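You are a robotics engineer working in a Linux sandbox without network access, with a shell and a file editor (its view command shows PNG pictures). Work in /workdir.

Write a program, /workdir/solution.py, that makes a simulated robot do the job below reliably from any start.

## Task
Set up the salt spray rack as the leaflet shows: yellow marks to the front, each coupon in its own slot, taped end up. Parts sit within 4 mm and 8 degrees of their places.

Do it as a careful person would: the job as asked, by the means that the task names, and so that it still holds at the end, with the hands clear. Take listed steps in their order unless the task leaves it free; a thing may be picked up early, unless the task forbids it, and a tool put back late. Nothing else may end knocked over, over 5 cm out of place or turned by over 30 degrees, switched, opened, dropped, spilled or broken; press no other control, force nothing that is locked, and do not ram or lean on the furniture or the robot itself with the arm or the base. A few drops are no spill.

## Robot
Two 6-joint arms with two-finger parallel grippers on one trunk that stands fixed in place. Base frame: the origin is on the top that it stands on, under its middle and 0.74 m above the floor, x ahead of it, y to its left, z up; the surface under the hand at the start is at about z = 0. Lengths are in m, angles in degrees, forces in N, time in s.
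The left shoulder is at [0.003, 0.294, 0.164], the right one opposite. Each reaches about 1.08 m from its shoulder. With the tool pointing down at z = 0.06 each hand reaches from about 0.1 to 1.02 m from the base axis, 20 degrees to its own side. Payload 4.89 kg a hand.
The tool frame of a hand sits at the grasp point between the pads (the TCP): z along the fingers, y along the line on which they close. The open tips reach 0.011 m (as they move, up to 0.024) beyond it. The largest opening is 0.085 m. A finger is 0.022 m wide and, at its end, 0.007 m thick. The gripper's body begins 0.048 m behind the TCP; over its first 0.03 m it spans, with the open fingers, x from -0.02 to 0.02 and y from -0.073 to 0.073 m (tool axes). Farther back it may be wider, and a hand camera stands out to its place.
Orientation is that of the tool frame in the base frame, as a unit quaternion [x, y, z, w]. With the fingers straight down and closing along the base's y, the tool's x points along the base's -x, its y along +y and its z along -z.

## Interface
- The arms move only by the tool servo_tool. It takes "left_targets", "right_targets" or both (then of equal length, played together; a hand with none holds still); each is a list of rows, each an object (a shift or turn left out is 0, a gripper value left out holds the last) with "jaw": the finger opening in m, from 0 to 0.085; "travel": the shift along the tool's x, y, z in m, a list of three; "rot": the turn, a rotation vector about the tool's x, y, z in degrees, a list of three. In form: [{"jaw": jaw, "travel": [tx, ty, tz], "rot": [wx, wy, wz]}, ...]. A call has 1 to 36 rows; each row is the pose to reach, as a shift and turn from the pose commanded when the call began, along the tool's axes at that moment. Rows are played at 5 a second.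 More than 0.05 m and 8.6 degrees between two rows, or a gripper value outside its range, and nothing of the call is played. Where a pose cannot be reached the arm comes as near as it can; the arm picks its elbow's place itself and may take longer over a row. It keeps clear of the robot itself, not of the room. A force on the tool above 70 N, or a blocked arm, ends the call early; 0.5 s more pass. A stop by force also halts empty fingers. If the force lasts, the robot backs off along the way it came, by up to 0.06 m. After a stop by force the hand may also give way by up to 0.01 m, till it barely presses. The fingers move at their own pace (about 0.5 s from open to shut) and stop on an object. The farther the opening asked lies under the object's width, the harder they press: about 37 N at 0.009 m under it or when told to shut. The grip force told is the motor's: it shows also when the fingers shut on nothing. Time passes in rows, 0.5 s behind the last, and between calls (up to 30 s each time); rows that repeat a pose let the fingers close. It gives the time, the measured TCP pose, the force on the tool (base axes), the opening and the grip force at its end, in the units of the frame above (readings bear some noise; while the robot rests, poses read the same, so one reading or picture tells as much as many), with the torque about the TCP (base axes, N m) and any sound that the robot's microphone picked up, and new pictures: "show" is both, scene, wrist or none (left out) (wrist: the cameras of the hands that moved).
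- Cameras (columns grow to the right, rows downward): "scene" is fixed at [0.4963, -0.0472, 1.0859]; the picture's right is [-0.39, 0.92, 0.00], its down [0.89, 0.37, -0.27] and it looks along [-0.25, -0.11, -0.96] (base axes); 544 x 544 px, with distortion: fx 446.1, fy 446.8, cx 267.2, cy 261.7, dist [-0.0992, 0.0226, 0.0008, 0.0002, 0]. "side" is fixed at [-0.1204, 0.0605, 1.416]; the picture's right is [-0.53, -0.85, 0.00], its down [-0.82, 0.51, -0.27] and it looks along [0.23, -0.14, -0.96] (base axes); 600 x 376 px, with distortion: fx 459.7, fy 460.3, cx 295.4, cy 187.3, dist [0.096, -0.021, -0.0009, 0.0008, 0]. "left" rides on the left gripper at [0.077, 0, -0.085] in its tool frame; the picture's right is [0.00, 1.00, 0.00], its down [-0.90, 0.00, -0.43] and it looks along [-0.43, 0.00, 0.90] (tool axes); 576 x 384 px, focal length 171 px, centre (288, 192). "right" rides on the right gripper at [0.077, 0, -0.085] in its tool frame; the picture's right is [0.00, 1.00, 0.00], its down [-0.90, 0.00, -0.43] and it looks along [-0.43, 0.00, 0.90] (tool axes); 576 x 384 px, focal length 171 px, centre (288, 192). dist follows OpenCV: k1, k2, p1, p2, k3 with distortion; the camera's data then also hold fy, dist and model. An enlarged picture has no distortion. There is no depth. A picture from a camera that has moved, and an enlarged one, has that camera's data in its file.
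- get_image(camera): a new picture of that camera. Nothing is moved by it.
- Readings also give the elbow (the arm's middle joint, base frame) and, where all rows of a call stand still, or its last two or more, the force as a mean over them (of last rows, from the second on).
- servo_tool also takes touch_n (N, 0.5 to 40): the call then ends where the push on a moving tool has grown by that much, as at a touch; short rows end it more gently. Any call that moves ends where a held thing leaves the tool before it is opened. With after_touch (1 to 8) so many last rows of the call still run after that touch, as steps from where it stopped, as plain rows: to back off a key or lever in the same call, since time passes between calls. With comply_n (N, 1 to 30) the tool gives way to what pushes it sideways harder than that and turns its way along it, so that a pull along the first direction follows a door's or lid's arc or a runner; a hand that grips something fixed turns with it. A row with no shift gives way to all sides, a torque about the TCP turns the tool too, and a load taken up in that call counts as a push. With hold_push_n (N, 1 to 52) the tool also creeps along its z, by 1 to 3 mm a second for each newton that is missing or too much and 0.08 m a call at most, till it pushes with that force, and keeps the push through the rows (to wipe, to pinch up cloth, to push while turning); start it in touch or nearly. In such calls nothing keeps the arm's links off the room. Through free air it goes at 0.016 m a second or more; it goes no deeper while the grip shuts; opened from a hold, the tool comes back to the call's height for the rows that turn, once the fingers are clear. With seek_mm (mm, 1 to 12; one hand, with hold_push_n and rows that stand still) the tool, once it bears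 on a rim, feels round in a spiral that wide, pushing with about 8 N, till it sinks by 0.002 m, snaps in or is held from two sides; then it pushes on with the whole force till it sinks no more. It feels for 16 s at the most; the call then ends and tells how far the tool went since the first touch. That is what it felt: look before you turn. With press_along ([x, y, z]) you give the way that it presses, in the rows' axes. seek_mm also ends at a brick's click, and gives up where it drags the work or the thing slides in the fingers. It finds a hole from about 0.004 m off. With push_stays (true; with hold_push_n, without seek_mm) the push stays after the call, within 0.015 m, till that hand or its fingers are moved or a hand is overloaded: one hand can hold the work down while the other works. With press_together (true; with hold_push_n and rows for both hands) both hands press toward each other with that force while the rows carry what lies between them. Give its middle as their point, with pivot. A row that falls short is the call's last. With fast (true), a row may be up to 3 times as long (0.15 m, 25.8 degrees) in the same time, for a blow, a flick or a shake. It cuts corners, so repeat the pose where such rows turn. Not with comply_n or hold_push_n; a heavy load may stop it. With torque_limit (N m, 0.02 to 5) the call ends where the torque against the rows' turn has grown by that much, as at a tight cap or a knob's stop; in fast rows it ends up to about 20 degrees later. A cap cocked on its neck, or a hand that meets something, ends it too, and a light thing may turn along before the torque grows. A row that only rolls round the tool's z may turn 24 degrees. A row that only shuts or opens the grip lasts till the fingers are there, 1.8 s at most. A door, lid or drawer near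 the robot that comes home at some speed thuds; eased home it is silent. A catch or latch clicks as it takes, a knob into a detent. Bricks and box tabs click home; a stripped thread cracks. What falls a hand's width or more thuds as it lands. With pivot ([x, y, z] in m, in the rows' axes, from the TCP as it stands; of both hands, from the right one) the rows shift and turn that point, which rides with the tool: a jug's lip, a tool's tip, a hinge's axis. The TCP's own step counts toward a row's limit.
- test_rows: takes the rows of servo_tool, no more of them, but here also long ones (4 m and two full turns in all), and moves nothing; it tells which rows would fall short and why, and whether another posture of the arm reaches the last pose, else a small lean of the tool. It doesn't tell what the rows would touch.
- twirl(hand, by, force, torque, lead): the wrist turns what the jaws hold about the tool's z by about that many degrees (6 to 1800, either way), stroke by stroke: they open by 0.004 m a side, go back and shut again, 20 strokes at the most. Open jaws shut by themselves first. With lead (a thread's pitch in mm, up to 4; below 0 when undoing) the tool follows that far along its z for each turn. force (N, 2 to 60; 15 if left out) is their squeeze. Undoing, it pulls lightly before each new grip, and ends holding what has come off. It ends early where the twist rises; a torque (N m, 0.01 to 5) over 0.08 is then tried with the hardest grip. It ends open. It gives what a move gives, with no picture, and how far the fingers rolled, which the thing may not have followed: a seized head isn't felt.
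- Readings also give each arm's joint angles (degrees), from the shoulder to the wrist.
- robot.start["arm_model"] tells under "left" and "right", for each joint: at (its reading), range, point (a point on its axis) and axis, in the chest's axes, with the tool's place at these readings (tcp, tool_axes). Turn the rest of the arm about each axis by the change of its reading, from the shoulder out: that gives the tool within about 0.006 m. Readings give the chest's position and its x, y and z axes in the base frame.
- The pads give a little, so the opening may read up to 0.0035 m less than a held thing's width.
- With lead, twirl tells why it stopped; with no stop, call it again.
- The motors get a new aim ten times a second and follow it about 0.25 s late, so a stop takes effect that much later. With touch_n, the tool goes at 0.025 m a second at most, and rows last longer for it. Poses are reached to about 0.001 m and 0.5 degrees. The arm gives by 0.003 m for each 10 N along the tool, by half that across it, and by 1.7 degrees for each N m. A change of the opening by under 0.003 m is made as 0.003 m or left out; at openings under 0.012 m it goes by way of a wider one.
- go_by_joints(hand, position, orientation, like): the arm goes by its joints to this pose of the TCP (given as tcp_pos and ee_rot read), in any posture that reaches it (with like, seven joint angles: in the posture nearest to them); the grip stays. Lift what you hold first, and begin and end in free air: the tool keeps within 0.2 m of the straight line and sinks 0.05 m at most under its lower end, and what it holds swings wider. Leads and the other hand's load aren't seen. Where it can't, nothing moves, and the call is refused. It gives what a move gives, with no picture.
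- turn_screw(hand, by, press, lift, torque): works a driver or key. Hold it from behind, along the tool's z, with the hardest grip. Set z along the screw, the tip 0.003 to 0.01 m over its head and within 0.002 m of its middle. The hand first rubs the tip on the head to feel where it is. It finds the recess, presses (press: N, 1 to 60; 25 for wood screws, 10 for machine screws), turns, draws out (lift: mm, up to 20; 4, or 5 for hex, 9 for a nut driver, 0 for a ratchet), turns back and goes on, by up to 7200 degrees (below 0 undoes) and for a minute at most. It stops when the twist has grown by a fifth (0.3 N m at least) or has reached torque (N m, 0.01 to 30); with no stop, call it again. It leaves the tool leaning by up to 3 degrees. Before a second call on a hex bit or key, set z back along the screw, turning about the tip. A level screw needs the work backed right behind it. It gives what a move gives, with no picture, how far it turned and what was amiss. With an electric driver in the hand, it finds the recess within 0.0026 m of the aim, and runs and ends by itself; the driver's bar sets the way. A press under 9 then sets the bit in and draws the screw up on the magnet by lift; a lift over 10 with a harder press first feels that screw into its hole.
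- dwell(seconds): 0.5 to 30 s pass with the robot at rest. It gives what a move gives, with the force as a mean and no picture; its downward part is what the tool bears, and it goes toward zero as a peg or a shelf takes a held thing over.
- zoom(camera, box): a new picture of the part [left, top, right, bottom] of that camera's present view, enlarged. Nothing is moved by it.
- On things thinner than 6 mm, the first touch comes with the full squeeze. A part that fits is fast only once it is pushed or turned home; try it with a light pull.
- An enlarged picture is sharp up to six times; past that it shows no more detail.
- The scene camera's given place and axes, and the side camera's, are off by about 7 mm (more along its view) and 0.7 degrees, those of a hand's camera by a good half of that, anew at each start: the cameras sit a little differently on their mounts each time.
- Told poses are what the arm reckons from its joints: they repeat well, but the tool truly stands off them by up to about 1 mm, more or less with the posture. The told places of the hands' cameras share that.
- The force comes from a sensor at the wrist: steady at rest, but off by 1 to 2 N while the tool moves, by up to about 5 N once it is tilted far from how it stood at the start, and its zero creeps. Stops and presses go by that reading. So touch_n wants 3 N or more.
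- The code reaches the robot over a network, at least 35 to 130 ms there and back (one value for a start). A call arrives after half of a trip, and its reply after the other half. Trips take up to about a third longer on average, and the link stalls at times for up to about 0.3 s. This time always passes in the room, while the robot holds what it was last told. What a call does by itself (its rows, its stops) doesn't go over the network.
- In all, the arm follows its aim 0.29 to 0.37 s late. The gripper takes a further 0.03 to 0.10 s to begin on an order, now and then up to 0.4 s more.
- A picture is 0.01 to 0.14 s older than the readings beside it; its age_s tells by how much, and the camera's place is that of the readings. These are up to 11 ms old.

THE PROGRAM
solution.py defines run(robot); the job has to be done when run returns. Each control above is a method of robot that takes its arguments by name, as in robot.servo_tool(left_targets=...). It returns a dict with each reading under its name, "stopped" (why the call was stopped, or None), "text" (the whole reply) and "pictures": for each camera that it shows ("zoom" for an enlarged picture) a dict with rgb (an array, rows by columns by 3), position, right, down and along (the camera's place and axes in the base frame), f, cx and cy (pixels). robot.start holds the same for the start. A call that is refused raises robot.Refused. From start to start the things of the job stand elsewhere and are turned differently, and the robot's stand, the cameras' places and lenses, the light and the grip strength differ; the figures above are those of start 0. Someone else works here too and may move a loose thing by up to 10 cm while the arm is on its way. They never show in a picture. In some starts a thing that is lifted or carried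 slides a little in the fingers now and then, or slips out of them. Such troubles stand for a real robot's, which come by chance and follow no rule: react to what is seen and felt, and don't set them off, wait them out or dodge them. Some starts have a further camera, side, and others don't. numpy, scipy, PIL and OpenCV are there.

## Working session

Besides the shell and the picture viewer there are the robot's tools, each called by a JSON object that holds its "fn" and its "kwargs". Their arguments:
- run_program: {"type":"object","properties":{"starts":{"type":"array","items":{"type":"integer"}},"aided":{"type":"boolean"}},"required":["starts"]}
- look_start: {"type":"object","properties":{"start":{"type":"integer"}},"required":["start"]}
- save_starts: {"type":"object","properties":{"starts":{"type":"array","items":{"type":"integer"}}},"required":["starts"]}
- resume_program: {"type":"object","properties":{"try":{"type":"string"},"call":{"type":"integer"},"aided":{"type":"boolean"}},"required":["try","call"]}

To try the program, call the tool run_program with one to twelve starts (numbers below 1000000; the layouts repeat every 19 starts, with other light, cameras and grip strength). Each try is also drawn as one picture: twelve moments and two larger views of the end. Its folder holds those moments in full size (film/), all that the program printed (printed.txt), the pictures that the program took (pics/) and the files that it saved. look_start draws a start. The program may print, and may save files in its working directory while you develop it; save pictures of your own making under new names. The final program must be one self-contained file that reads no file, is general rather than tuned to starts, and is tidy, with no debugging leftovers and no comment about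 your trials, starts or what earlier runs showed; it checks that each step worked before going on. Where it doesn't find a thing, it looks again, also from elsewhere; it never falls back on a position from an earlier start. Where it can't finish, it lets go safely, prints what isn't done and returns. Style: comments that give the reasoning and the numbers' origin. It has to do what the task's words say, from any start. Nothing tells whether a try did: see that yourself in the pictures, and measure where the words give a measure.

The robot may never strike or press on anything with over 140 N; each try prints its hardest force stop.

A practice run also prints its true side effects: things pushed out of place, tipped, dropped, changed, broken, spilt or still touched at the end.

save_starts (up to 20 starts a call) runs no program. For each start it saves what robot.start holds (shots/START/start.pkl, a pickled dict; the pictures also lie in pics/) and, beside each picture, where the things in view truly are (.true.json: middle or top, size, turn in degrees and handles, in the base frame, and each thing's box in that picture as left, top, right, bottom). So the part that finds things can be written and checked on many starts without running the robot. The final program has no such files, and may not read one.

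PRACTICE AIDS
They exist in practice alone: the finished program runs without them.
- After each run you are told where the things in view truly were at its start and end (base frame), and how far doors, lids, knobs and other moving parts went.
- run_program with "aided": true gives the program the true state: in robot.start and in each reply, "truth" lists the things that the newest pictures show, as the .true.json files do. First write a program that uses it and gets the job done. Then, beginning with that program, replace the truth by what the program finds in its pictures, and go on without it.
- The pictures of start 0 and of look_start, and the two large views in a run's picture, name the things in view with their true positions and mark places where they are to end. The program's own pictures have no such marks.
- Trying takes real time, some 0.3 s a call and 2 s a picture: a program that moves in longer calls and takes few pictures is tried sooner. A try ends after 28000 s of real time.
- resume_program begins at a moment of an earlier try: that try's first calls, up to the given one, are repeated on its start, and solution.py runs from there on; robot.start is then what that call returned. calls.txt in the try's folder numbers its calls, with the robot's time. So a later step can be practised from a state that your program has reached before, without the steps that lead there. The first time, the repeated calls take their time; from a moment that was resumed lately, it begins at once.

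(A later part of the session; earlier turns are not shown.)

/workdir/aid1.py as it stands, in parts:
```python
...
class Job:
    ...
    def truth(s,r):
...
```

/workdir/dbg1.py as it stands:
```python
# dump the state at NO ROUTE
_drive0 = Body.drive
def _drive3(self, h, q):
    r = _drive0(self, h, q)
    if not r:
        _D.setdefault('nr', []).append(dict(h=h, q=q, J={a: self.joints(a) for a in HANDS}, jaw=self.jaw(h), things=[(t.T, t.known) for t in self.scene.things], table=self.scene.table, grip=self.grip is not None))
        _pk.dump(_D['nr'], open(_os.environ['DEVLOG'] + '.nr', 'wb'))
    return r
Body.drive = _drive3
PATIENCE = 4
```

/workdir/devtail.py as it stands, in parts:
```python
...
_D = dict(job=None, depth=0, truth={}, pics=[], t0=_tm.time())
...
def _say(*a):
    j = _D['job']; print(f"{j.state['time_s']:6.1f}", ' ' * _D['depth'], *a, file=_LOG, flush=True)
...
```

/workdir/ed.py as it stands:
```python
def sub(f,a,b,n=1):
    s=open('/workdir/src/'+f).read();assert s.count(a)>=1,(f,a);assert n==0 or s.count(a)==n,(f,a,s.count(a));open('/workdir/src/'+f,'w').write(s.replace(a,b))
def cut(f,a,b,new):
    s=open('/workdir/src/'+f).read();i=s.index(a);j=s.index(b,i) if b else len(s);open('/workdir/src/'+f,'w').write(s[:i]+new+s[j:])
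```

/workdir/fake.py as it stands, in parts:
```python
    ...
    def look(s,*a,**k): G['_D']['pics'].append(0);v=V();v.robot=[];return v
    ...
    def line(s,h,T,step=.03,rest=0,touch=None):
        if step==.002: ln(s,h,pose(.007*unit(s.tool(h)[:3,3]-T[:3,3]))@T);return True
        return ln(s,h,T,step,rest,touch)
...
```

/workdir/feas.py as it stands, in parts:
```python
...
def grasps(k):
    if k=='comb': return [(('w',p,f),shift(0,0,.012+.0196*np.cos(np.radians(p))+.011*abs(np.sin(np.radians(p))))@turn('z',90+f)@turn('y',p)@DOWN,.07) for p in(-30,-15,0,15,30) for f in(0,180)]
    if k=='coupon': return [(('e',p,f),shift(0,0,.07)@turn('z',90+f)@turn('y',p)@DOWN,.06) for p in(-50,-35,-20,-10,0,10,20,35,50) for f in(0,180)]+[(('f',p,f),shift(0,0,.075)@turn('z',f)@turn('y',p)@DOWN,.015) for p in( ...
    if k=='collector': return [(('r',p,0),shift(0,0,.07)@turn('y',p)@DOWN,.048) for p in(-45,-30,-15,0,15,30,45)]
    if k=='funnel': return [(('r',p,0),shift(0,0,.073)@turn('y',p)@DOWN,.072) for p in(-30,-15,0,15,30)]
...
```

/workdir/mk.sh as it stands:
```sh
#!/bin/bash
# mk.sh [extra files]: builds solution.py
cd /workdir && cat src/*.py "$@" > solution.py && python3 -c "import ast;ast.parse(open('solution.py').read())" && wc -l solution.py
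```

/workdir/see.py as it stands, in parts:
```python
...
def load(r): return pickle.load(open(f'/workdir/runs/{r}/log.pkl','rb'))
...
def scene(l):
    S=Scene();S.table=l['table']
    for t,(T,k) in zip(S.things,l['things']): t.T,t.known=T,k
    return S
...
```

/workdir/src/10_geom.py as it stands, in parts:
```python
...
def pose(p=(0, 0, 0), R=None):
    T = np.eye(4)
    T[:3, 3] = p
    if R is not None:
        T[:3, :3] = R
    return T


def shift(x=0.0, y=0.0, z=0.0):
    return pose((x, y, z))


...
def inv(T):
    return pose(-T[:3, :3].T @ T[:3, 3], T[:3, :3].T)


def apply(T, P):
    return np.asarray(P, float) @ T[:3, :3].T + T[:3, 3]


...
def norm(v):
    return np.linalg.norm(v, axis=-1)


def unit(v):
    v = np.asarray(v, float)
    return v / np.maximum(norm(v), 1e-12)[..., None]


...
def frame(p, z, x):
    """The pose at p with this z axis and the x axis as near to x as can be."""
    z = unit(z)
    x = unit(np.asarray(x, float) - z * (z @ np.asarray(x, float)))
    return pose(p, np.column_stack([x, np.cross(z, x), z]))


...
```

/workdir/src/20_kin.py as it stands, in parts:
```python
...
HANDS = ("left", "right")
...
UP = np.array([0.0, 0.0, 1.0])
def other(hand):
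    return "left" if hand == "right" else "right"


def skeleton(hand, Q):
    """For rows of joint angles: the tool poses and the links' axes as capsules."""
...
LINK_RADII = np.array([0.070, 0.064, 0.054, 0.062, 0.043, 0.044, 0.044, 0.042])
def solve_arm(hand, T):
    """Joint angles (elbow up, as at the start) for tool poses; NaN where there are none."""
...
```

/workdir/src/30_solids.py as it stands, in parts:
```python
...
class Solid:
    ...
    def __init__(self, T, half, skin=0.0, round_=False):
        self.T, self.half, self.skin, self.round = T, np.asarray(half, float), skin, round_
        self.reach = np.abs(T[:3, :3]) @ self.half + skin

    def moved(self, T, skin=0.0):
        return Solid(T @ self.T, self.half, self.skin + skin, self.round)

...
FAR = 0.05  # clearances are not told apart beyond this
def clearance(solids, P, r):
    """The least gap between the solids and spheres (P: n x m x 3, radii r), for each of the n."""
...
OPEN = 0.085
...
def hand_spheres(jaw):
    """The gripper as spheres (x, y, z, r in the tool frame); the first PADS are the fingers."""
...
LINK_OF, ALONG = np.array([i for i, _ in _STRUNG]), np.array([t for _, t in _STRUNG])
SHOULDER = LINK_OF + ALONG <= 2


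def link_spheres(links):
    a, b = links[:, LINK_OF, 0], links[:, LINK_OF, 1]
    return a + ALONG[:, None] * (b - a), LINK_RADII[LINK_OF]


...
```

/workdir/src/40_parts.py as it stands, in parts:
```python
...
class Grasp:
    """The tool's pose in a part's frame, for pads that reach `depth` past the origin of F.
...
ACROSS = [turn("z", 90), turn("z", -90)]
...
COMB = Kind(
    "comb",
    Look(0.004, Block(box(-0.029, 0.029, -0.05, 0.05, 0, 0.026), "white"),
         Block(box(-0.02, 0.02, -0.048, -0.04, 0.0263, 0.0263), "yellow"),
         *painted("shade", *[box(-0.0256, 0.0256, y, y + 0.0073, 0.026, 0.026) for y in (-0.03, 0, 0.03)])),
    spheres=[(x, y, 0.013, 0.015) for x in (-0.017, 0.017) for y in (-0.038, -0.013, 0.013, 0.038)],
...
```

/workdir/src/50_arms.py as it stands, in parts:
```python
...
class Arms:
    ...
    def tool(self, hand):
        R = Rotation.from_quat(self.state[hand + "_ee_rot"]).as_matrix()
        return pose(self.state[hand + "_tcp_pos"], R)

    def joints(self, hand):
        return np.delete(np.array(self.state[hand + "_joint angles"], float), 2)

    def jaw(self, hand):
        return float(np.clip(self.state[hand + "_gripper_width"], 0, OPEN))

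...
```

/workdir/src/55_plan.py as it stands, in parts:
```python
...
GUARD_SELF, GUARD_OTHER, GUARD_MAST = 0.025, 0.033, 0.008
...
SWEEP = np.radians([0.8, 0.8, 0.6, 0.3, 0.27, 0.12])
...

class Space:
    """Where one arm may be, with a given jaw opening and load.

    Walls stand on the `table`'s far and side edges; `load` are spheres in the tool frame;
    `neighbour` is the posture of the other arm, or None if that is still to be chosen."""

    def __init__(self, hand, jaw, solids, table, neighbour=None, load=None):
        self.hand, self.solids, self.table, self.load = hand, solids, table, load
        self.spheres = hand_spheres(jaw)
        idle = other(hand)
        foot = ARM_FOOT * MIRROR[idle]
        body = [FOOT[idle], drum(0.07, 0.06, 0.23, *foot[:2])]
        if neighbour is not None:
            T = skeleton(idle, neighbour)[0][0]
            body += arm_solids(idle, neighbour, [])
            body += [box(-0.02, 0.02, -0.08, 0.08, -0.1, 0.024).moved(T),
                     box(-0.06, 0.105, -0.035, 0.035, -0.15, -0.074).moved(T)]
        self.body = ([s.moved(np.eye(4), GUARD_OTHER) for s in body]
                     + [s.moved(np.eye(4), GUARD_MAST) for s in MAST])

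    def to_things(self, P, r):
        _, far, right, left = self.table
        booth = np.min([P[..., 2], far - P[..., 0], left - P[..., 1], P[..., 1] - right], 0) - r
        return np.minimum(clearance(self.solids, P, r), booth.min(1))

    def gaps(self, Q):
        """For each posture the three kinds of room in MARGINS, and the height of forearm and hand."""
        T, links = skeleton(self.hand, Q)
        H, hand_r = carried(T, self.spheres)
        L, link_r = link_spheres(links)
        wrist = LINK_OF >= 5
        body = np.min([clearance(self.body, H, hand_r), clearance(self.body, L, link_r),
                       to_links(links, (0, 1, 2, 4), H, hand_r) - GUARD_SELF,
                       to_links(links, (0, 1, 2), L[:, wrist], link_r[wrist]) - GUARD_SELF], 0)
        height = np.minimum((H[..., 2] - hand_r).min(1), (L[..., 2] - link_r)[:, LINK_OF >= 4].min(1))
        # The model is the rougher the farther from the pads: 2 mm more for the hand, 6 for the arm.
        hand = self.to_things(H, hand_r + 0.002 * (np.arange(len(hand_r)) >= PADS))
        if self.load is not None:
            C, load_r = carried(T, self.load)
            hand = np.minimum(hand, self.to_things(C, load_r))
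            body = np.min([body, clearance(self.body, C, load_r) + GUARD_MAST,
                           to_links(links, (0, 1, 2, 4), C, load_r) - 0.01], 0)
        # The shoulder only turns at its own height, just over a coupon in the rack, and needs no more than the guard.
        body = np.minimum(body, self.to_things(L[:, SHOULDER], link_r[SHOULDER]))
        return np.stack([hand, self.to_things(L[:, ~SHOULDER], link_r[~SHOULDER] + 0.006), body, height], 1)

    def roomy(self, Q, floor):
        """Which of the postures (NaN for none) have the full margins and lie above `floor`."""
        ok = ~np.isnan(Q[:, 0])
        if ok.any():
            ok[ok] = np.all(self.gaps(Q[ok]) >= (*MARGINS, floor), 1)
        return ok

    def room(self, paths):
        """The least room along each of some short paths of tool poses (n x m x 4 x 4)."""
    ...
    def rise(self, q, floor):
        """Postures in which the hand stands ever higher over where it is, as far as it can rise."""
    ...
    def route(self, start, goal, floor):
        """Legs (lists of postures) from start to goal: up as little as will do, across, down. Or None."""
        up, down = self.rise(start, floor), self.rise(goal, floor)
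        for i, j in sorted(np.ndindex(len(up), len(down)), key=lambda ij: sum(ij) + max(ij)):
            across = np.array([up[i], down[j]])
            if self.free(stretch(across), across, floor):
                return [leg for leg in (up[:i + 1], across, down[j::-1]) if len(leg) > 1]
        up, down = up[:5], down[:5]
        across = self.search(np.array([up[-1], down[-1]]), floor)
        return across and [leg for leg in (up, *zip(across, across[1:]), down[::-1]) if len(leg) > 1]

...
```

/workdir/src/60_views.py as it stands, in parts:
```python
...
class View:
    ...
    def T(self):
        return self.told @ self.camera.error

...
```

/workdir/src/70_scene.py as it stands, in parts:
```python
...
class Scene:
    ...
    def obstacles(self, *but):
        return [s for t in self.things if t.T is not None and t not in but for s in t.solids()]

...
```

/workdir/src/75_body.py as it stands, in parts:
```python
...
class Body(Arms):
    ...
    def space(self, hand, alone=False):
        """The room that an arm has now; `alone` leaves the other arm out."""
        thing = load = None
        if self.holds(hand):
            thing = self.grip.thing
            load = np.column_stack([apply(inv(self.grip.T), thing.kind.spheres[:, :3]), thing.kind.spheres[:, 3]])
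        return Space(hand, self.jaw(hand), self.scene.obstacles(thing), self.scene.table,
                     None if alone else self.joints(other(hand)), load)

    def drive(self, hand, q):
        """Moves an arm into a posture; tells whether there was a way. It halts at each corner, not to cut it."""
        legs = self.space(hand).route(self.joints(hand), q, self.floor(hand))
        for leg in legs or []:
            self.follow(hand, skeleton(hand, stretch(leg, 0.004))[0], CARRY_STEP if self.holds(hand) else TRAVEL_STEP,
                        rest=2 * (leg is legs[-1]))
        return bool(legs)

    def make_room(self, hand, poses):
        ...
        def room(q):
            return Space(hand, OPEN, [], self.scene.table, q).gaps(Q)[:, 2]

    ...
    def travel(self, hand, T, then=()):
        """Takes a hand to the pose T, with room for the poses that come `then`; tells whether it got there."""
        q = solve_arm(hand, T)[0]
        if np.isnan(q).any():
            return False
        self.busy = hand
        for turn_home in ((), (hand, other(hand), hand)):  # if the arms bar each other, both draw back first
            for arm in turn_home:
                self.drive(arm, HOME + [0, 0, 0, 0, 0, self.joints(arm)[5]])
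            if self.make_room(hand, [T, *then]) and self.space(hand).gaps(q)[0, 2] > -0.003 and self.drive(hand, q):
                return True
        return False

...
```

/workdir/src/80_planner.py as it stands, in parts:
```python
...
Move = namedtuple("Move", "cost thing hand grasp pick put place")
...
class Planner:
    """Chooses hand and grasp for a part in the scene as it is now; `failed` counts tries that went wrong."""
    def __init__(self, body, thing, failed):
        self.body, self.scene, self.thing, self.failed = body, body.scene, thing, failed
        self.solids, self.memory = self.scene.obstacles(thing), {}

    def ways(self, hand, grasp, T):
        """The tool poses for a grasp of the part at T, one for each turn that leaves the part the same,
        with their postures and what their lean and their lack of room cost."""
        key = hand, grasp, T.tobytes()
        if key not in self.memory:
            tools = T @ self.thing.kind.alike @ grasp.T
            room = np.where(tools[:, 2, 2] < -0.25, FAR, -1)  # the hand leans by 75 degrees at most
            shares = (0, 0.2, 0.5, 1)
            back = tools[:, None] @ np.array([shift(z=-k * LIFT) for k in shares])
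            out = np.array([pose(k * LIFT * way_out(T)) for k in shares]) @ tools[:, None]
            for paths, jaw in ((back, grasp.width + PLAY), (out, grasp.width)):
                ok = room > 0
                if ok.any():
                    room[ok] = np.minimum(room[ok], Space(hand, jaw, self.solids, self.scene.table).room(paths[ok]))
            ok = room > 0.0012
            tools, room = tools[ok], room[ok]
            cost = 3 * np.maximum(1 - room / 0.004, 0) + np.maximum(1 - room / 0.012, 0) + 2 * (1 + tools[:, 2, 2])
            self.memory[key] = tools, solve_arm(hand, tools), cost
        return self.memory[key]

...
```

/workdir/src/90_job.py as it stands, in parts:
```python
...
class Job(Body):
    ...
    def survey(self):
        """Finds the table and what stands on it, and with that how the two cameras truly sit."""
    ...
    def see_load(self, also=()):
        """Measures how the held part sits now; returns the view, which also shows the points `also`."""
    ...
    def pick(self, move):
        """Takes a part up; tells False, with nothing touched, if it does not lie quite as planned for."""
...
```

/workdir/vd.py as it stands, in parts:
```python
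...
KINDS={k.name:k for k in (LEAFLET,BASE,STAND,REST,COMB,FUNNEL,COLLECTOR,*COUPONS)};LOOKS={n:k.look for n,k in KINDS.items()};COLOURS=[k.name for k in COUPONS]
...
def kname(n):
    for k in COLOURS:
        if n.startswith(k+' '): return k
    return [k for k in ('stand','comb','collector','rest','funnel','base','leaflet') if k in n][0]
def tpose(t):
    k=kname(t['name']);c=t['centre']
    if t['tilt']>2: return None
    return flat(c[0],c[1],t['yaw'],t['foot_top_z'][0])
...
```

{"fn": "run_program", "kwargs": {"starts": [7], "aided": true}}

```text
start 7: the program ran to its end; ended at 193 s after 94 calls; force stops 0; side effects: sr comb0 is still touched; picture: runs/012_start7/film.png
truly, at the start (base frame, m): salt rack base middle [0.277, -0.037, 0.017], turned -179.0 degrees; brass test coupon middle [0.345, 0.202, 0.042], turned -52.0 degrees; black test coupon middle [0.241, 0.225, 0.042], turned -52.0 degrees; red test coupon middle [0.395, 0.137, 0.042], turned -52.0 degrees; green test coupon middle [0.341, 0.095, 0.042], turned -52.0 degrees; nickel test coupon middle [0.295, 0.267, 0.042], turned -52.0 degrees; purple test coupon middle [0.291, 0.16, 0.042], turned -52.0 degrees; slotted comb middle [0.299, -0.197, 0.013], turned -120.0 degrees; fog collector middle [0.288, -0.446, 0.038], turned 49.0 degrees; fog funnel middle [0.304, -0.549, 0.036], turned 22.0 degrees; slotted comb middle [0.048, -0.169, 0.013], turned 177.0 degrees; fog collector middle [0.315, -0.32, 0.038], turned -87.0 degrees; fog funnel middle [0.22, -0.313, 0.036], turned 50.0 degrees; leaflet middle [0.597, -0.091, 0.133], turned -98.0 degrees; funnel rest middle [0.41, -0.36, 0.017], turned -90.0 degrees; coupon stand middle [0.318, 0.181, 0.01],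 turned -52.0 degrees
truly, at the end (base frame, m): salt rack base middle [0.277, -0.037, 0.017], turned -179.0 degrees; brass test coupon middle [0.345, 0.202, 0.042], turned -52.0 degrees; black test coupon middle [0.241, 0.225, 0.042], turned -52.0 degrees; red test coupon middle [0.395, 0.137, 0.042], turned -52.0 degrees; green test coupon middle [0.341, 0.095, 0.042], turned -52.0 degrees; nickel test coupon middle [0.295, 0.267, 0.042], turned -52.0 degrees; purple test coupon middle [0.291, 0.16, 0.042], turned -52.0 degrees; slotted comb middle [0.122, 0.165, 0.168], turned -166.0 degrees; fog collector middle [0.288, -0.446, 0.038], turned 49.0 degrees; fog funnel middle [0.304, -0.549, 0.036], turned 22.0 degrees; slotted comb middle [0.048, -0.169, 0.013], turned 177.0 degrees; fog collector middle [0.315, -0.32, 0.038], turned -87.0 degrees; fog funnel middle [0.22, -0.313, 0.036], turned 50.0 degrees; coupon stand middle [0.318, 0.181, 0.01], turned -52.0 degrees
[-14, 0] 0.135 True nominal 77.8 tilt 1 tip 135.1 [0.051, 0.079] 77.1 [-3.3  1.2 -1.2]
[-14, 0] 0.12 True nominal 78.2 tilt 1 tip 120.0 [0.051, 0.078] 77.1 [-3.1  1.5 -1.3]
[-14, 0] 0.15 True nominal 80.9 tilt 2 tip 148.5 [0.052, 0.081] 78.2 [-2.6  1.5 -1.1]
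[-14, 0] 0.165 True nominal 85.9 tilt 2 tip 164.9 [0.056, 0.086] 82.2 [-3.   1.6 -0.8]
no left
```

```bash
cd /workdir && export OMP_NUM_THREADS=1 && cat > e5.py <<'EOF'

LINK_RADII[:] = [0.075, 0.064, 0.087, 0.07, 0.07, 0.065, 0.065, 0.055]; GUARD_OTHER = 0.012; GUARD_SELF = 0.005
def run(robot):
    j = _D['job'] = Job(robot); _D['n'] = 0
    j.survey(); S = j.scene; h = 'right'; rng = np.random.default_rng(1)
    g = Grasp(shift(0, 0.035, 0.013) @ ACROSS[0], 0.058, 50, 0.004)
    if g.T[1, 3] - g.T[1, 2] < g.T[1, 3]: g = Grasp(shift(0, 0.035, 0.013) @ ACROSS[0], 0.058, -50, 0.004)
    COMB.grasps.append(g)
    for t in S.things[4:6]:
        tools, Q, c = Planner(j, t, j.failed).ways(h, g, t.T)
        if len(tools) and j.pick(Move(0, t, h, g, tools[0], tools[0], None)): break
    G = j.grip.T; out = []
    for q in ([20, 10, 95, 105, 90, 0], [35, 25, 100, 125, 90, 90], [58, 30, 90, 120, 90, 0], [5, -5, 130, 125, 90, 180], [55, 50, 60, 180, 90, 0]):
        q = np.array(q, float); q[5] = min(q[5], 165)
        try:
            j.drive(h, np.array([-20., -20, 90, 70, 90, j.joints(h)[5]]))
            if j.space('left').gaps(q)[0, :3].min() < 0 or not j.drive('left', q): print('no left', q); continue
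        except Trouble as e: print(e); continue
        q = j.joints('left'); T, links = skeleton('left', q); links = links[0]; cand = []
        segs = [(i, links[i]) for i in (0, 2, 2, 3, 4, 4, 5, 5, 6, 6, 7)] + [(8, apply(T[0], [(0, 0, -.14), (0, 0, -.06)]))]
        sp = j.space(h); bare = Space(h, j.jaw(h), S.obstacles(j.grip.thing), S.table, q)
        for i, (a, b) in segs:
            got = 0
            for _ in range(300):
                k = np.clip(rng.uniform(-.4, 1.4), 0, 1); P = a + k * (b - a) + (0, 0, .07 * (i == 0)); d = unit(rng.normal(size=3))
                if 0 < k < 1 or (d @ (b - a)) * (k - .5) < 0: d = unit(d - unit(b - a) * (d @ unit(b - a)))
                F = frame(P, unit(np.cross(d, rng.normal(size=3))), (1, 0, 0)); F = frame(P, F[:3, 2], np.cross(d, F[:3, 2]))
                poses = np.array([pose(s * d) @ F @ shift(0, .05, -.013) @ G for s in (.135, .11, .085, .065)])
                if poses[0][2, 2] > .3 or bare.room(poses[None])[0] < .003: continue
                q0 = solve_arm(h, poses[0])
                if not sp.roomy(q0, 0)[0]: continue
                cand.append((i, q0[0], pose(.035 * d) @ F @ shift(0, .05, -.013) @ G, poses[0])); got += 1
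                if got == 2: break
        while cand:
            i, q0, end, start = cand.pop(int(np.argmin([norm((c[1] - j.joints(h)) * SWEEP) for c in cand])))
            try:
                if not j.drive(h, q0): continue
                r = j.line(h, end, .003, touch=3)
                if r: out.append(dict(i=i, q=j.joints('left'), C=j.tool(h) @ inv(G), F=j.state[h + '_contact_force'], w=j.jaw('left')))
            except Trouble as e: _say('probe', i, e)
            try: j.line(h, start, .02)
            except Trouble: pass
            if not j.grip: print('lost'); break
        try: j.see_load(); G = j.grip.T
        except Trouble as e: print(e)
        _pk.dump(out, open('probes.pkl', 'wb'))
    print(len(out), Counter(o['i'] for o in out))
EOF
./mk.sh devtail.py e5.py
```

```text
2030 solution.py
```

{"fn": "run_program", "kwargs": {"starts": [7]}}

```text
start 7: the program crashed; ended at 117 s after 52 calls; force stops 0; side effects: none; picture: runs/013_start7/film.png
truly, at the start (base frame, m): salt rack base middle [0.277, -0.037, 0.017], turned -179.0 degrees; brass test coupon middle [0.345, 0.202, 0.042], turned -52.0 degrees; black test coupon middle [0.241, 0.225, 0.042], turned -52.0 degrees; red test coupon middle [0.395, 0.137, 0.042], turned -52.0 degrees; green test coupon middle [0.341, 0.095, 0.042], turned -52.0 degrees; nickel test coupon middle [0.295, 0.267, 0.042], turned -52.0 degrees; purple test coupon middle [0.291, 0.16, 0.042], turned -52.0 degrees; slotted comb middle [0.299, -0.197, 0.013], turned -120.0 degrees; fog collector middle [0.288, -0.446, 0.038], turned 49.0 degrees; fog funnel middle [0.304, -0.549, 0.036], turned 22.0 degrees; slotted comb middle [0.048, -0.169, 0.013], turned 177.0 degrees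; fog collector middle [0.315, -0.32, 0.038], turned -87.0 degrees; fog funnel middle [0.22, -0.313, 0.036], turned 50.0 degrees; leaflet middle [0.597, -0.091, 0.133], turned -98.0 degrees; funnel rest middle [0.41, -0.36, 0.017], turned -90.0 degrees; coupon stand middle [0.318, 0.181, 0.01], turned -52.0 degrees
truly, at the end (base frame, m): salt rack base middle [0.277, -0.037, 0.017], turned -179.0 degrees; brass test coupon middle [0.345, 0.202, 0.042], turned -52.0 degrees; black test coupon middle [0.241, 0.225, 0.042], turned -52.0 degrees; red test coupon middle [0.395, 0.137, 0.042], turned -52.0 degrees; green test coupon middle [0.341, 0.095, 0.042], turned -52.0 degrees; nickel test coupon middle [0.295, 0.267, 0.042], turned -52.0 degrees; purple test coupon middle [0.291, 0.16, 0.042], turned -52.0 degrees; slotted comb middle [0.299, -0.197, 0.013], turned -120.0 degrees; fog collector middle [0.288, -0.446, 0.038], turned 49.0 degrees; fog funnel middle [0.304, -0.549, 0.036], turned 22.0 degrees; slotted comb middle [0.048, -0.169, 0.013], turned 177.0 degrees; fog collector middle [0.315, -0.32, 0.038], turned -87.0 degrees; fog funnel middle [0.22, -0.313, 0.036], turned 50.0 degrees; coupon stand middle [0.318, 0.181, 0.01], turned -52.0 degrees; leaflet middle [0.597, -0.091, 0.133], turned -98.0 degrees
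Traceback (most recent call last):
  File "solution.py", line 1995, in run
    G = j.grip.T; out = []
        ^^^^^^^^
AttributeError: 'NoneType' object has no attribute 'T'
```

```bash
cd /workdir && export OMP_NUM_THREADS=1 && python3 - <<'EOF'
s=open('e5.py').read()
s=s.replace("LINK_RADII[:] = [0.075, 0.064, 0.087, 0.07, 0.07, 0.065, 0.065, 0.055]; GUARD_OTHER = 0.012; GUARD_SELF = 0.005\n","")
s=s.replace("    G = j.grip.T; out = []\n","    G = j.grip.T; out = []\n    LINK_RADII[:] = [0.07, 0.064, 0.08, 0.066, 0.06, 0.056, 0.056, 0.05]; globals().update(GUARD_OTHER=0.02, GUARD_SELF=-0.005)\n")
open('e5.py','w').write(s)
EOF
./mk.sh devtail.py e5.py
```

```text
2030 solution.py
```

{"fn": "run_program", "kwargs": {"starts": [7], "aided": true}}

```text
start 7: the program crashed; ended at 1168 s after 316 calls; force stops 0; side effects: none; picture: runs/014_start7/film.png
truly, at the start (base frame, m): salt rack base middle [0.277, -0.037, 0.017], turned -179.0 degrees; brass test coupon middle [0.345, 0.202, 0.042], turned -52.0 degrees; black test coupon middle [0.241, 0.225, 0.042], turned -52.0 degrees; red test coupon middle [0.395, 0.137, 0.042], turned -52.0 degrees; green test coupon middle [0.341, 0.095, 0.042], turned -52.0 degrees; nickel test coupon middle [0.295, 0.267, 0.042], turned -52.0 degrees; purple test coupon middle [0.291, 0.16, 0.042], turned -52.0 degrees; slotted comb middle [0.299, -0.197, 0.013], turned -120.0 degrees; fog collector middle [0.288, -0.446, 0.038], turned 49.0 degrees; fog funnel middle [0.304, -0.549, 0.036], turned 22.0 degrees; slotted comb middle [0.048, -0.169, 0.013], turned 177.0 degrees; fog collector middle [0.315, -0.32, 0.038], turned -87.0 degrees; fog funnel middle [0.22, -0.313, 0.036], turned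 50.0 degrees; leaflet middle [0.597, -0.091, 0.133], turned -98.0 degrees; funnel rest middle [0.41, -0.36, 0.017], turned -90.0 degrees; coupon stand middle [0.318, 0.181, 0.01], turned -52.0 degrees
truly, at the end (base frame, m): salt rack base middle [0.277, -0.037, 0.017], turned -179.0 degrees; brass test coupon middle [0.345, 0.202, 0.042], turned -52.0 degrees; black test coupon middle [0.241, 0.225, 0.042], turned -52.0 degrees; red test coupon middle [0.395, 0.137, 0.042], turned -52.0 degrees; green test coupon middle [0.341, 0.095, 0.042], turned -52.0 degrees; nickel test coupon middle [0.295, 0.267, 0.042], turned -52.0 degrees; purple test coupon middle [0.291, 0.16, 0.042], turned -52.0 degrees; slotted comb middle [0.479, -0.084, 0.013], turned 173.0 degrees; fog collector middle [0.288, -0.446, 0.038], turned 49.0 degrees; fog funnel middle [0.304, -0.549, 0.036], turned 22.0 degrees; slotted comb middle [0.048, -0.169, 0.013], turned 177.0 degrees; fog collector middle [0.315, -0.32, 0.038], turned -87.0 degrees; fog funnel middle [0.22, -0.313, 0.036], turned 50.0 degrees; funnel rest middle [0.41, -0.36, 0.017], turned -90.0 degrees; leaflet middle [0.605, -0.09, 0.133], turned -96.0 degrees; coupon stand middle [0.318, 0.181, 0.01], turned -52.0 degrees
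lost
Traceback (most recent call last):
  File "solution.py", line 2027, in run
    try: j.see_load(); G = j.grip.T
         ~~~~~~~~~~^^
  File "solution.py", line 1655, in see_load
    hand, thing = grip.hand, grip.thing
                  ^^^^^^^^^
AttributeError: 'NoneType' object has no attribute 'hand'
```

```bash
cd /workdir && export OMP_NUM_THREADS=1 && grep -v "insert\|refit\|find" runs/014_start7/log.txt | sed -n '18,80p' | cut -c1-170; cat > pf.py <<'EOF'
from vd import *
np.set_printoptions(precision=0,suppress=True,linewidth=200)
O=pickle.load(open('runs/014_start7/probes.pkl','rb'));print(len(O))
B=np.stack(np.meshgrid(np.linspace(-.029,.029,15),np.linspace(-.05,0,8),np.linspace(0,.026,8)),-1).reshape(-1,3)
for o in sorted(O,key=lambda o:o['i']):
    T,L=skeleton('left',o['q']);L=L[0];P=apply(o['C'],B);res=[]
    for i,(a,b) in enumerate(L):
        t=np.clip((P-a)@(b-a)/norm(b-a)**2,0,1);d=norm(P-a-t[:,None]*(b-a));k=d.argmin();res.append((d[k]-LINK_RADII[i],i,d[k],t[k]))
    H=hand_spheres(o['w']);res.append(((norm(apply(inv(T[0]),P)[:,None]-H[:,:3])-H[:,3]).min(),8,0,0))
    res.sort();print(o['i'],*[f'| L{i} over {g*1e3:.0f} d {d*1e3:.0f} t {t:.2f}' for g,i,d,t in res[:2]])
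EOF
python3 pf.py
```

```text
          green True [341, 95, 42] tilt 0 yaw 128 ERR [-0.3  0.3 -0.4] true tilt 0 yaw -52 [28s]
 110.3  pick comb right cost 0.0 g194 w58 lean 50/50 DETOUR call 52
 145.1   held 0.61 [25]  [-0.1 -0.1  0.2] [-0.2 -0.1  0. ]  [-0.2 -0.   0.4] true tilt 0 yaw -120
 483.9  held 0.67 [26] SLID [-2.3 -0.1  2.7] [ 0.1 -4.7  0. ]  [-0.4  0.4 -0. ] true tilt 31 yaw 119
 809.7  held 0.54 [27] SLID [-4.   0.4  8. ] [ -0.3 -10.8   0.2]  [-0.1  0.4 -0.5] true tilt 164 yaw 52
1110.8  TROUBLE the right arm fell short
1110.8  probe 8 the right arm fell short
1158.7  STOP stopped in row 12 (right hand): the held thing left the tool; the commanded pose is now the measured one call 314
1158.7  HEARD : thud
1160.0  TROUBLE the comb has slipped out
1160.0  probe 4 the comb has slipped out
43
2 | L2 over -7 d 47 t 0.57 | L3 over 93 d 155 t 0.00
2 | L1 over 6 d 70 t 1.00 | L2 over 27 d 81 t 0.04
2 | L3 over 21 d 83 t 0.00 | L2 over 32 d 86 t 1.00
2 | L3 over 15 d 77 t 0.00 | L2 over 36 d 90 t 1.00
2 | L3 over -3 d 59 t 0.00 | L2 over 12 d 66 t 1.00
2 | L3 over 5 d 67 t 0.00 | L2 over 25 d 79 t 1.00
2 | L3 over 16 d 78 t 0.00 | L2 over 40 d 94 t 1.00
2 | L2 over 8 d 62 t 0.71 | L3 over 47 d 109 t 0.00
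3 | L3 over 2 d 64 t 0.00 | L2 over 20 d 74 t 1.00
3 | L3 over 7 d 69 t 0.22 | L2 over 16 d 70 t 1.00
3 | L3 over 13 d 75 t 0.09 | L2 over 21 d 75 t 1.00
3 | L3 over 12 d 74 t 0.28 | L2 over 20 d 74 t 1.00
4 | L4 over -3 d 40 t 0.50 | L3 over 89 d 151 t 0.84
4 | L4 over 3 d 46 t 0.78 | L6 over 38 d 82 t 0.00
4 | L4 over -3 d 40 t 0.63 | L6 over 90 d 134 t 0.00
4 | L3 over -2 d 60 t 0.80 | L4 over 24 d 67 t 0.01
4 | L5 over 6 d 50 t 0.40 | L4 over 16 d 59 t 0.94
4 | L3 over 20 d 82 t 1.00 | L4 over 21 d 64 t 0.14
4 | L4 over -1 d 42 t 0.41 | L3 over 56 d 118 t 0.81
4 | L4 over 0 d 43 t 0.36 | L3 over 79 d 141 t 0.82
5 | L6 over -8 d 36 t 0.00 | L5 over -0 d 44 t 1.00
5 | L6 over -5 d 39 t 0.00 | L5 over 15 d 59 t 1.00
5 | L6 over -6 d 38 t 0.43 | L5 over -0 d 44 t 1.00
5 | L6 over -4 d 40 t 0.00 | L5 over 11 d 55 t 1.00
5 | L7 over -2 d 40 t 0.00 | L6 over 18 d 62 t 0.87
5 | L5 over 16 d 60 t 0.03 | L4 over 17 d 60 t 1.00
5 | L6 over -4 d 40 t 0.04 | L5 over 1 d 45 t 0.98
5 | L6 over -10 d 34 t 0.58 | L7 over 4 d 46 t 0.00
6 | L7 over -0 d 42 t 0.00 | L6 over 6 d 50 t 0.87
6 | L7 over -4 d 38 t 0.00 | L6 over 17 d 61 t 1.00
6 | L7 over -5 d 37 t 0.00 | L6 over 20 d 64 t 0.91
6 | L6 over -3 d 41 t 0.00 | L5 over 13 d 57 t 1.00
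6 | L7 over -9 d 33 t 0.00 | L6 over 18 d 62 t 1.00
6 | L6 over -2 d 42 t 0.01 | L5 over -2 d 42 t 1.00
6 | L7 over 2 d 44 t 0.00 | L6 over 14 d 58 t 0.99
6 | L6 over -2 d 42 t 0.18 | L5 over -2 d 42 t 1.00
7 | L6 over -7 d 37 t 0.66 | L7 over 7 d 49 t 0.22
7 | L7 over -5 d 37 t 0.00 | L6 over 19 d 63 t 1.00
7 | L7 over 0 d 42 t 0.73 | L6 over 1 d 45 t 1.00
8 | L8 over -7 d 0 t 0.00 | L7 over 61 d 103 t 1.00
8 | L8 over -6 d 0 t 0.00 | L7 over 4 d 46 t 1.00
8 | L7 over -1 d 41 t 0.57 | L6 over 16 d 60 t 1.00
8 | L8 over 4 d 0 t 0.00 | L7 over 8 d 50 t 1.00
```

```bash
cd /workdir && export OMP_NUM_THREADS=1 && cat > pf2.py <<'EOF'
from vd import *
np.set_printoptions(precision=0,suppress=True,linewidth=200)
O=pickle.load(open('runs/014_start7/probes.pkl','rb'))
B=np.stack(np.meshgrid(np.linspace(-.029,.029,15),np.linspace(-.05,0,8),np.linspace(0,.026,8)),-1).reshape(-1,3)
for o in sorted(O,key=lambda o:o['i']):
    T,L=skeleton('left',o['q']);L=L[0];P=apply(o['C'],B);res=[]
    for i,(a,b) in enumerate(L):
        t=np.clip((P-a)@(b-a)/norm(b-a)**2,0,1);d=norm(P-a-t[:,None]*(b-a));k=d.argmin();res.append((d[k]-LINK_RADII[i],i,k))
    g,i,k=min(res);A=unit(L[1][1]-L[1][0])
    if i in(1,3) or (i==5 and g>.004):
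        if i==1: org=L[1][0];ax=unit(L[2][1]-L[2][0])
        elif i==5: org=L[4][1]-.007*A;ax=unit(L[4][1]-L[4][0])
        else: org=L[2][1]-.138*A;ax=unit(L[2][1]-L[2][0]) if (P[k]-org)@A>.07 else unit(L[4][1]-L[4][0])
        R=np.column_stack([A,ax,np.cross(A,ax)]);p=(P[k]-org)@R
        print(i,f'over {g*1e3:.0f}','a,along,side',p*1e3,'rad',round(1e3*norm(p[1:])),'normal',o['C'][:3,1]@R*100)
EOF
python3 pf2.py
```

```text
1 over 6 a,along,side [200.   0. -53.] rad 53 normal [ 63.   0. -78.]
3 over 21 a,along,side [174.   0. -80.] rad 80 normal [ 20.   0. -98.]
3 over 15 a,along,side [210.  17. -51.] rad 54 normal [ 72.  22. -66.]
3 over -3 a,along,side [179.  52. -11.] rad 53 normal [ 41.  89. -19.]
3 over 5 a,along,side [203.  46.   6.] rad 46 normal [71. 69. 11.]
3 over 16 a,along,side [230.  23.  -3.] rad 23 normal [95. 30. -4.]
3 over 2 a,along,side [192.  47. -23.] rad 52 normal [ 60.  72. -35.]
3 over 7 a,along,side [125.  60. -34.] rad 69 normal [  0.  88. -47.]
3 over 13 a,along,side [143.  54. -52.] rad 75 normal [  0.  72. -69.]
3 over 12 a,along,side [118.  57. -47.] rad 74 normal [ -0.  77. -64.]
3 over -2 a,along,side [ 47. -11.  59.] rad 60 normal [27. -0. 96.]
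5 over 6 a,along,side [41. -3. 50.] rad 50 normal [38. -0. 93.]
3 over 20 a,along,side [ 4. 48. 64.] rad 81 normal [ -2.  -0. 100.]
5 over 16 a,along,side [-16.  10.  59.] rad 60 normal [-0. 16. 99.]
```

```bash
cd /workdir && export OMP_NUM_THREADS=1 && cat > e3.py <<'EOF'

def run(robot):
    j = _D['job'] = Job(robot); _D['n'] = 0
    j.survey(); S = j.scene; h = 'right'; rng = np.random.default_rng(0)
    g = Grasp(shift(0, 0.035, 0.013) @ ACROSS[0], 0.058, 50, 0.004)
    if g.T[1, 3] - g.T[1, 2] < g.T[1, 3]: g = Grasp(shift(0, 0.035, 0.013) @ ACROSS[0], 0.058, -50, 0.004)
    COMB.grasps.append(g)
    for t in S.things[4:6]:
        tools, Q, c = Planner(j, t, j.failed).ways(h, g, t.T)
        if len(tools) and j.pick(Move(0, t, h, g, tools[0], tools[0], None)): break
    G = j.grip.T; foot = np.array([.06, .42, 0]); q1 = -14
    a = np.array([-np.sin(np.radians(q1)), -np.cos(np.radians(q1)), 0])
    def at(s, z): return frame(foot + s * a + (0, 0, z), UP, np.cross(a, UP)) @ shift(0, .05, -.026) @ G
    far = at(.27, .06)
    j.drive('left', np.array([q1, 0, 50, 50, 90, 0.])); j.drive(h, solve_arm(h, shift(z=.05) @ far)[0]); j.line(h, far, .015)
    for q2 in (0, -15, -30, -45, 15, 30, 45):
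        Q = rng.uniform([q1, q2, 15, -55, 60, -30], [q1, q2, 150, 200, 120, 30], (400, 6)); Q = Q[np.all(j.space('left').gaps(Q) > (.04, .025, 0, .2), 1)]
        if not len(Q) or not j.drive('left', Q[norm((Q - j.joints('left')) * SWEEP).argmin()]): print('no', q2); continue
        for s in (.125, .165) if q2 in (0, 30, -30) else (.125,):
            try:
                j.line(h, at(s, .06), .01, rest=2, touch=3)
                r = j.line(h, at(s, .11), .001, touch=3)
                C = j.tool(h) @ inv(G); j.look(h); x = min(_D['truth']['comb'], key=lambda x: norm(x['centre'] - C[:3, 3])); e = np.radians(x['tilt']); sc = (x['centre'] - foot) @ a * 1e3
                print(round(j.joints('left')[1]), r, 'nominal', round(apply(C, (0, -.05, .026))[2] * 1e3, 1), 'tilt', x['tilt'], 'tip', round(sc - 50 * np.cos(e) - 13 * np.sin(e), 1), round(x['centre'][2] * 1e3 - 50 * np.sin(e) + 13 * np.cos(e), 1))
            except Trouble as e: print(s, e)
            j.line(h, shift(z=.06 - apply(j.tool(h) @ inv(G), (0, -.05, .026))[2]) @ j.tool(h), .01, rest=2)
        j.line(h, far, .015)
EOF
./mk.sh devtail.py e3.py
```

```text
2010 solution.py
```

{"fn": "run_program", "kwargs": {"starts": [7], "aided": true}}

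```text
start 7: the program ran to its end; ended at 274 s after 113 calls; force stops 0; side effects: sr comb0 is still touched; picture: runs/015_start7/film.png
truly, at the start (base frame, m): salt rack base middle [0.277, -0.037, 0.017], turned -179.0 degrees; brass test coupon middle [0.345, 0.202, 0.042], turned -52.0 degrees; black test coupon middle [0.241, 0.225, 0.042], turned -52.0 degrees; red test coupon middle [0.395, 0.137, 0.042], turned -52.0 degrees; green test coupon middle [0.341, 0.095, 0.042], turned -52.0 degrees; nickel test coupon middle [0.295, 0.267, 0.042], turned -52.0 degrees; purple test coupon middle [0.291, 0.16, 0.042], turned -52.0 degrees; slotted comb middle [0.299, -0.197, 0.013], turned -120.0 degrees; fog collector middle [0.288, -0.446, 0.038], turned 49.0 degrees; fog funnel middle [0.304, -0.549, 0.036], turned 22.0 degrees; slotted comb middle [0.048, -0.169, 0.013], turned 177.0 degrees; fog collector middle [0.315, -0.32, 0.038], turned -87.0 degrees; fog funnel middle [0.22, -0.313, 0.036], turned 50.0 degrees; leaflet middle [0.597, -0.091, 0.133], turned -98.0 degrees; funnel rest middle [0.41, -0.36, 0.017], turned -90.0 degrees; coupon stand middle [0.318, 0.181, 0.01], turned -52.0 degrees
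truly, at the end (base frame, m): salt rack base middle [0.277, -0.037, 0.017], turned -179.0 degrees; brass test coupon middle [0.345, 0.202, 0.042], turned -52.0 degrees; black test coupon middle [0.241, 0.225, 0.042], turned -52.0 degrees; red test coupon middle [0.395, 0.137, 0.042], turned -52.0 degrees; green test coupon middle [0.341, 0.095, 0.042], turned -52.0 degrees; nickel test coupon middle [0.295, 0.267, 0.042], turned -52.0 degrees; purple test coupon middle [0.291, 0.16, 0.042], turned -52.0 degrees; slotted comb middle [0.137, 0.109, 0.045], turned -166.0 degrees; fog collector middle [0.288, -0.446, 0.038], turned 49.0 degrees; fog funnel middle [0.304, -0.549, 0.036], turned 22.0 degrees; slotted comb middle [0.048, -0.169, 0.013], turned 177.0 degrees; fog collector middle [0.315, -0.32, 0.038], turned -87.0 degrees; fog funnel middle [0.22, -0.313, 0.036], turned 50.0 degrees; coupon stand middle [0.318, 0.181, 0.01], turned -52.0 degrees
0 True nominal 76.9 tilt 0 tip 125.1 77.0
0 True nominal 83.7 tilt 1 tip 165.2 82.1
-15 True nominal 79.0 tilt 1 tip 125.4 78.1
-30 True nominal 80.9 tilt 1 tip 125.1 79.1
-30 True nominal 87.0 tilt 2 tip 164.0 84.2
-45 True nominal 83.4 tilt 2 tip 124.9 80.2
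15 True nominal 80.5 tilt 3 tip 124.7 76.4
no 30
no 45
```

```bash
cd /workdir && export OMP_NUM_THREADS=1 && python3 - <<'EOF'
from ed import *
sub('30_solids.py','''SHOULDER = LINK_OF + ALONG <= 2
''','''SHOULDER = LINK_OF + ALONG <= 2
# Felt with a held part, the ends of upper arm and forearm stand out this much more than they seem to.
BULGES = {(2, 0): 0.033, (2, 1): 0.036, (4, 0): 0.032, (4, 1): 0.016}
BULGE = np.array([BULGES.get(sphere, 0) for sphere in _STRUNG])
''')
sub('55_plan.py','''        # The shoulder only turns at its own height, just over a coupon in the rack, and needs no more than the guard.
        body = np.minimum(body, self.to_things(L[:, SHOULDER], link_r[SHOULDER]))
        return np.stack([hand, self.to_things(L[:, ~SHOULDER], link_r[~SHOULDER] + 0.006), body, height], 1)''','''        arm = self.to_things(L[:, ~SHOULDER], (link_r + np.maximum(BULGE, 0.006))[~SHOULDER])
        q1 = np.atleast_2d(Q)[:, 0]
        return np.stack([hand, np.where((q1 < self.swing[0]) | (q1 > self.swing[1]), -FAR, arm), body, height], 1)''')
sub('55_plan.py','''class Space:
''','''def swing(hand, q, solids):
    """The range in which the first joint can turn from the posture q.

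    The shoulder goes round 77 mm over the table: just over a collector that stands there, but not over coupons."""
    Q = q + np.arange(-340, 341)[:, None] * np.eye(6)[0]
    L, r = link_spheres(skeleton(hand, Q)[1])
    room = clearance(solids, L[:, SHOULDER], (r + BULGE)[SHOULDER])
    barred = np.flatnonzero(room < min(room[340] - 1e-5, 0.0005))
    return Q[barred[barred < 340].max(initial=0), 0] + 1, Q[barred[barred > 340].min(initial=680), 0] - 1


class Space:
''')
sub('55_plan.py','''    def __init__(self, hand, jaw, solids, table, neighbour=None, load=None):
        self.hand, self.solids, self.table, self.load = hand, solids, table, load
''','''    def __init__(self, hand, jaw, solids, table, swing=(-180, 180), neighbour=None, load=None):
        self.hand, self.solids, self.table, self.swing, self.load = hand, solids, table, swing, load
''')
sub('55_plan.py','''        up, down = self.rise(start, floor), self.rise(goal, floor)
''','''        if self.gaps(goal)[0, :3].min() < -0.004:
            return None
        up, down = self.rise(start, floor), self.rise(goal, floor)
''')
sub('75_body.py','''        return Space(hand, self.jaw(hand), self.scene.obstacles(thing), self.scene.table,
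                     None if alone else self.joints(other(hand)), load)''','''        solids = self.scene.obstacles(thing)
        return Space(hand, self.jaw(hand), solids, self.scene.table, swing(hand, self.joints(hand), solids),
                     None if alone else self.joints(other(hand)), load)''')
sub('75_body.py','Space(hand, OPEN, [], self.scene.table, q)','Space(hand, OPEN, [], self.scene.table, neighbour=q)')
sub('75_body.py',' and self.space(hand).gaps(q)[0, 2] > -0.003 and self.drive',' and self.drive')
sub('80_planner.py','''        self.solids, self.memory = self.scene.obstacles(thing), {}
''','''        self.solids, self.memory = self.scene.obstacles(thing), {}
        self.swings = {hand: swing(hand, body.joints(hand), self.scene.obstacles()) for hand in HANDS}
''')
sub('80_planner.py','''                    room[ok] = np.minimum(room[ok], Space(hand, jaw, self.solids, self.scene.table).room(paths[ok]))''','''                    space = Space(hand, jaw, self.solids, self.scene.table, self.swings[hand])
                    room[ok] = np.minimum(room[ok], space.room(paths[ok]))''')
EOF
./mk.sh devtail.py dbg1.py && timeout 570 python3 fake.py 17 14 8 2 9 16 | cut -c1-300
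```

```text
2012 solution.py
17 0 9s 322 comb:r2.2 comb:l6.0 purp:l1.9 red:r3.7 nick:r8.9F ['Trouble: there is no black that can be taken.', 'Trouble: there is no black that can be taken.', 'Trouble: there is no black that can be taken.', 'Trouble: there is no black that can be taken.', 'Not in place: black, brass, green, colle
14 0 13s 540 comb:r1.7 comb:l2.0 purp:r1.1 red:r1.3 nick:r6.5F blac:r8.0F gree:r0.4 bras:r1.1 coll:r0.4 coll:l0.9 funn:r0.7 funn:l1.1 [] 
8 0 9s 452 comb:l1.7 comb:r1.8 red:r0.4 purp:r0.7 nick:l0.9 blac:l1.5 gree:r0.5 bras:r0.7 coll:r0.2 coll:r0.4 funn:r0.4 funn:l0.9 [] NOROUTE
2 0 24s 506 comb:r2.1 comb:r2.6 comb:r4.5 comb:r5.4 comb:r6.4 comb:r7.2 ['Trouble: there is no way to the comb.', 'Trouble: there is no way to the comb.', 'Trouble: there is no way to the comb.', 'Trouble: there is no way to the comb.', 'Trouble: there is no way to the comb.', 'Not in place: comb, r
9 0 19s 829 comb:r1.5 comb:l2.2 red:r1.0 purp:r1.8 nick:r0.9 blac:l7.6 gree:r0.6 bras:r0.8 coll:r0.3 coll:r2.7 funn:r0.4 funn:r0.5 [] 
16 0 17s 862 comb:r1.6 comb:l1.9 red:l0.6 purp:r0.8 nick:r1.7 blac:r5.4F bras:r0.5 gree:r0.5 coll:r0.3 coll:r2.9 funn:r0.4 funn:r0.9 [] NOROUTE
```

```bash
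cd /workdir && export OMP_NUM_THREADS=1 && ls shots | tr '\n' ' '; python3 - <<'EOF'
from vd import *
TB=pickle.load(open('tables.pkl','rb'))
for i in sorted(map(int,os.listdir('shots'))):
    s=start(i);tr=truth(i);sol=[x.moved(tpose(t)) for t in tr for x in KINDS[kname(t['name'])].solids]
    o=[]
    for h in HANDS:
        q=np.delete(np.array(s[h+'_joint angles']),2);sw=swing(h,q,sol)
        Q=q+np.arange(-180,181)[:,None]*np.eye(6)[0];L,r=link_spheres(skeleton(h,Q)[1]);room=clearance(sol,L[:,SHOULDER],(r+BULGE)[SHOULDER]);b=Q[room<.0005,0]
        o.append(f"{h[0]} q {q[:2].round()} least {room.min()*1e3:.1f}"+(f" barred {b.min():.0f}..{b.max():.0f}" if len(b) else ''))
    print(i,*o,TB[i] if i<len(TB) else '',sep=' | ')
EOF
```

```text
0 1 10 11 12 13 14 15 16 17 18 2 3 4 5 6 7 8 9 0 | l q [24. 16.] least 1.7 | r q [  8. -34.] least 5.0 | [-0.05   0.69  -0.775  0.56 ]
1 | l q [-98. -37.] least 35.8 | r q [41.  7.] least 8.7 | [-0.055  0.755 -0.535  0.81 ]
2 | l q [18. 23.] least -2.0 barred -52..-10 | r q [-20.   3.] least 27.8 | [-0.05   0.695 -0.67   0.535]
3 | l q [-15. -15.] least 6.1 | r q [25. 17.] least 11.9 | [-0.05   0.745 -0.62   0.72 ]
4 | l q [-96. -35.] least 17.5 | r q [33. 13.] least 42.0 | [-0.075  0.75  -0.54   0.805]
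5 | l q [-22.   9.] least 4.6 | r q [25. 17.] least 4.8 | [-0.05  0.74 -0.67  0.66]
6 | l q [-2.  3.] least 0.0 barred -96..-90 | r q [10.  7.] least 5.0 | [-0.05   0.745 -0.625  0.715]
7 | l q [25. 16.] least 46.6 | r q [-30.  -0.] least 8.7 | [-0.05   0.745 -0.72   0.605]
8 | l q [-36. -13.] least 1.9 | r q [35. 15.] least 24.0 | [-0.05   0.745 -0.52   0.815]
9 | l q [1. 7.] least -2.0 barred -76..-47 | r q [ 0. 15.] least 2.0 | [-0.05   0.745 -0.635  0.71 ]
10 | l q [-14.   8.] least 44.6 | r q [19. 12.] least 50.0 | [-0.05   0.74  -0.625  0.7  ]
11 | l q [7. 5.] least 49.0 | r q [ 4. -5.] least 2.0 | [-0.05   0.745 -0.715  0.605]
12 | l q [-11.  14.] least 17.2 | r q [14.  5.] least 2.0 | [-0.05   0.745 -0.64   0.7  ]
13 | l q [-95. -39.] least 18.8 | r q [32. 11.] least 3.4 | [-0.05   0.74  -0.525  0.805]
14 | l q [-26.  -2.] least -0.6 barred -111..-85 | r q [29. 22.] least 35.4 | [-0.05   0.69  -0.575  0.76 ]
15 | l q [-2.  2.] least 17.4 | r q [21. 12.] least 2.0 | [-0.05   0.745 -0.67   0.66 ]
16 | l q [38.  5.] least -2.0 barred -54..-10 | r q [-22. -20.] least 2.0 | [-0.05   0.755 -0.73   0.59 ]
17 | l q [-41. -29.] least 45.8 | r q [33. 12.] least 50.0 | [-0.05   0.755 -0.525  0.825]
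18 | l q [-90. -40.] least 12.5 | r q [29.  9.] least 16.0 | [-0.05   0.74  -0.57   0.755]
```

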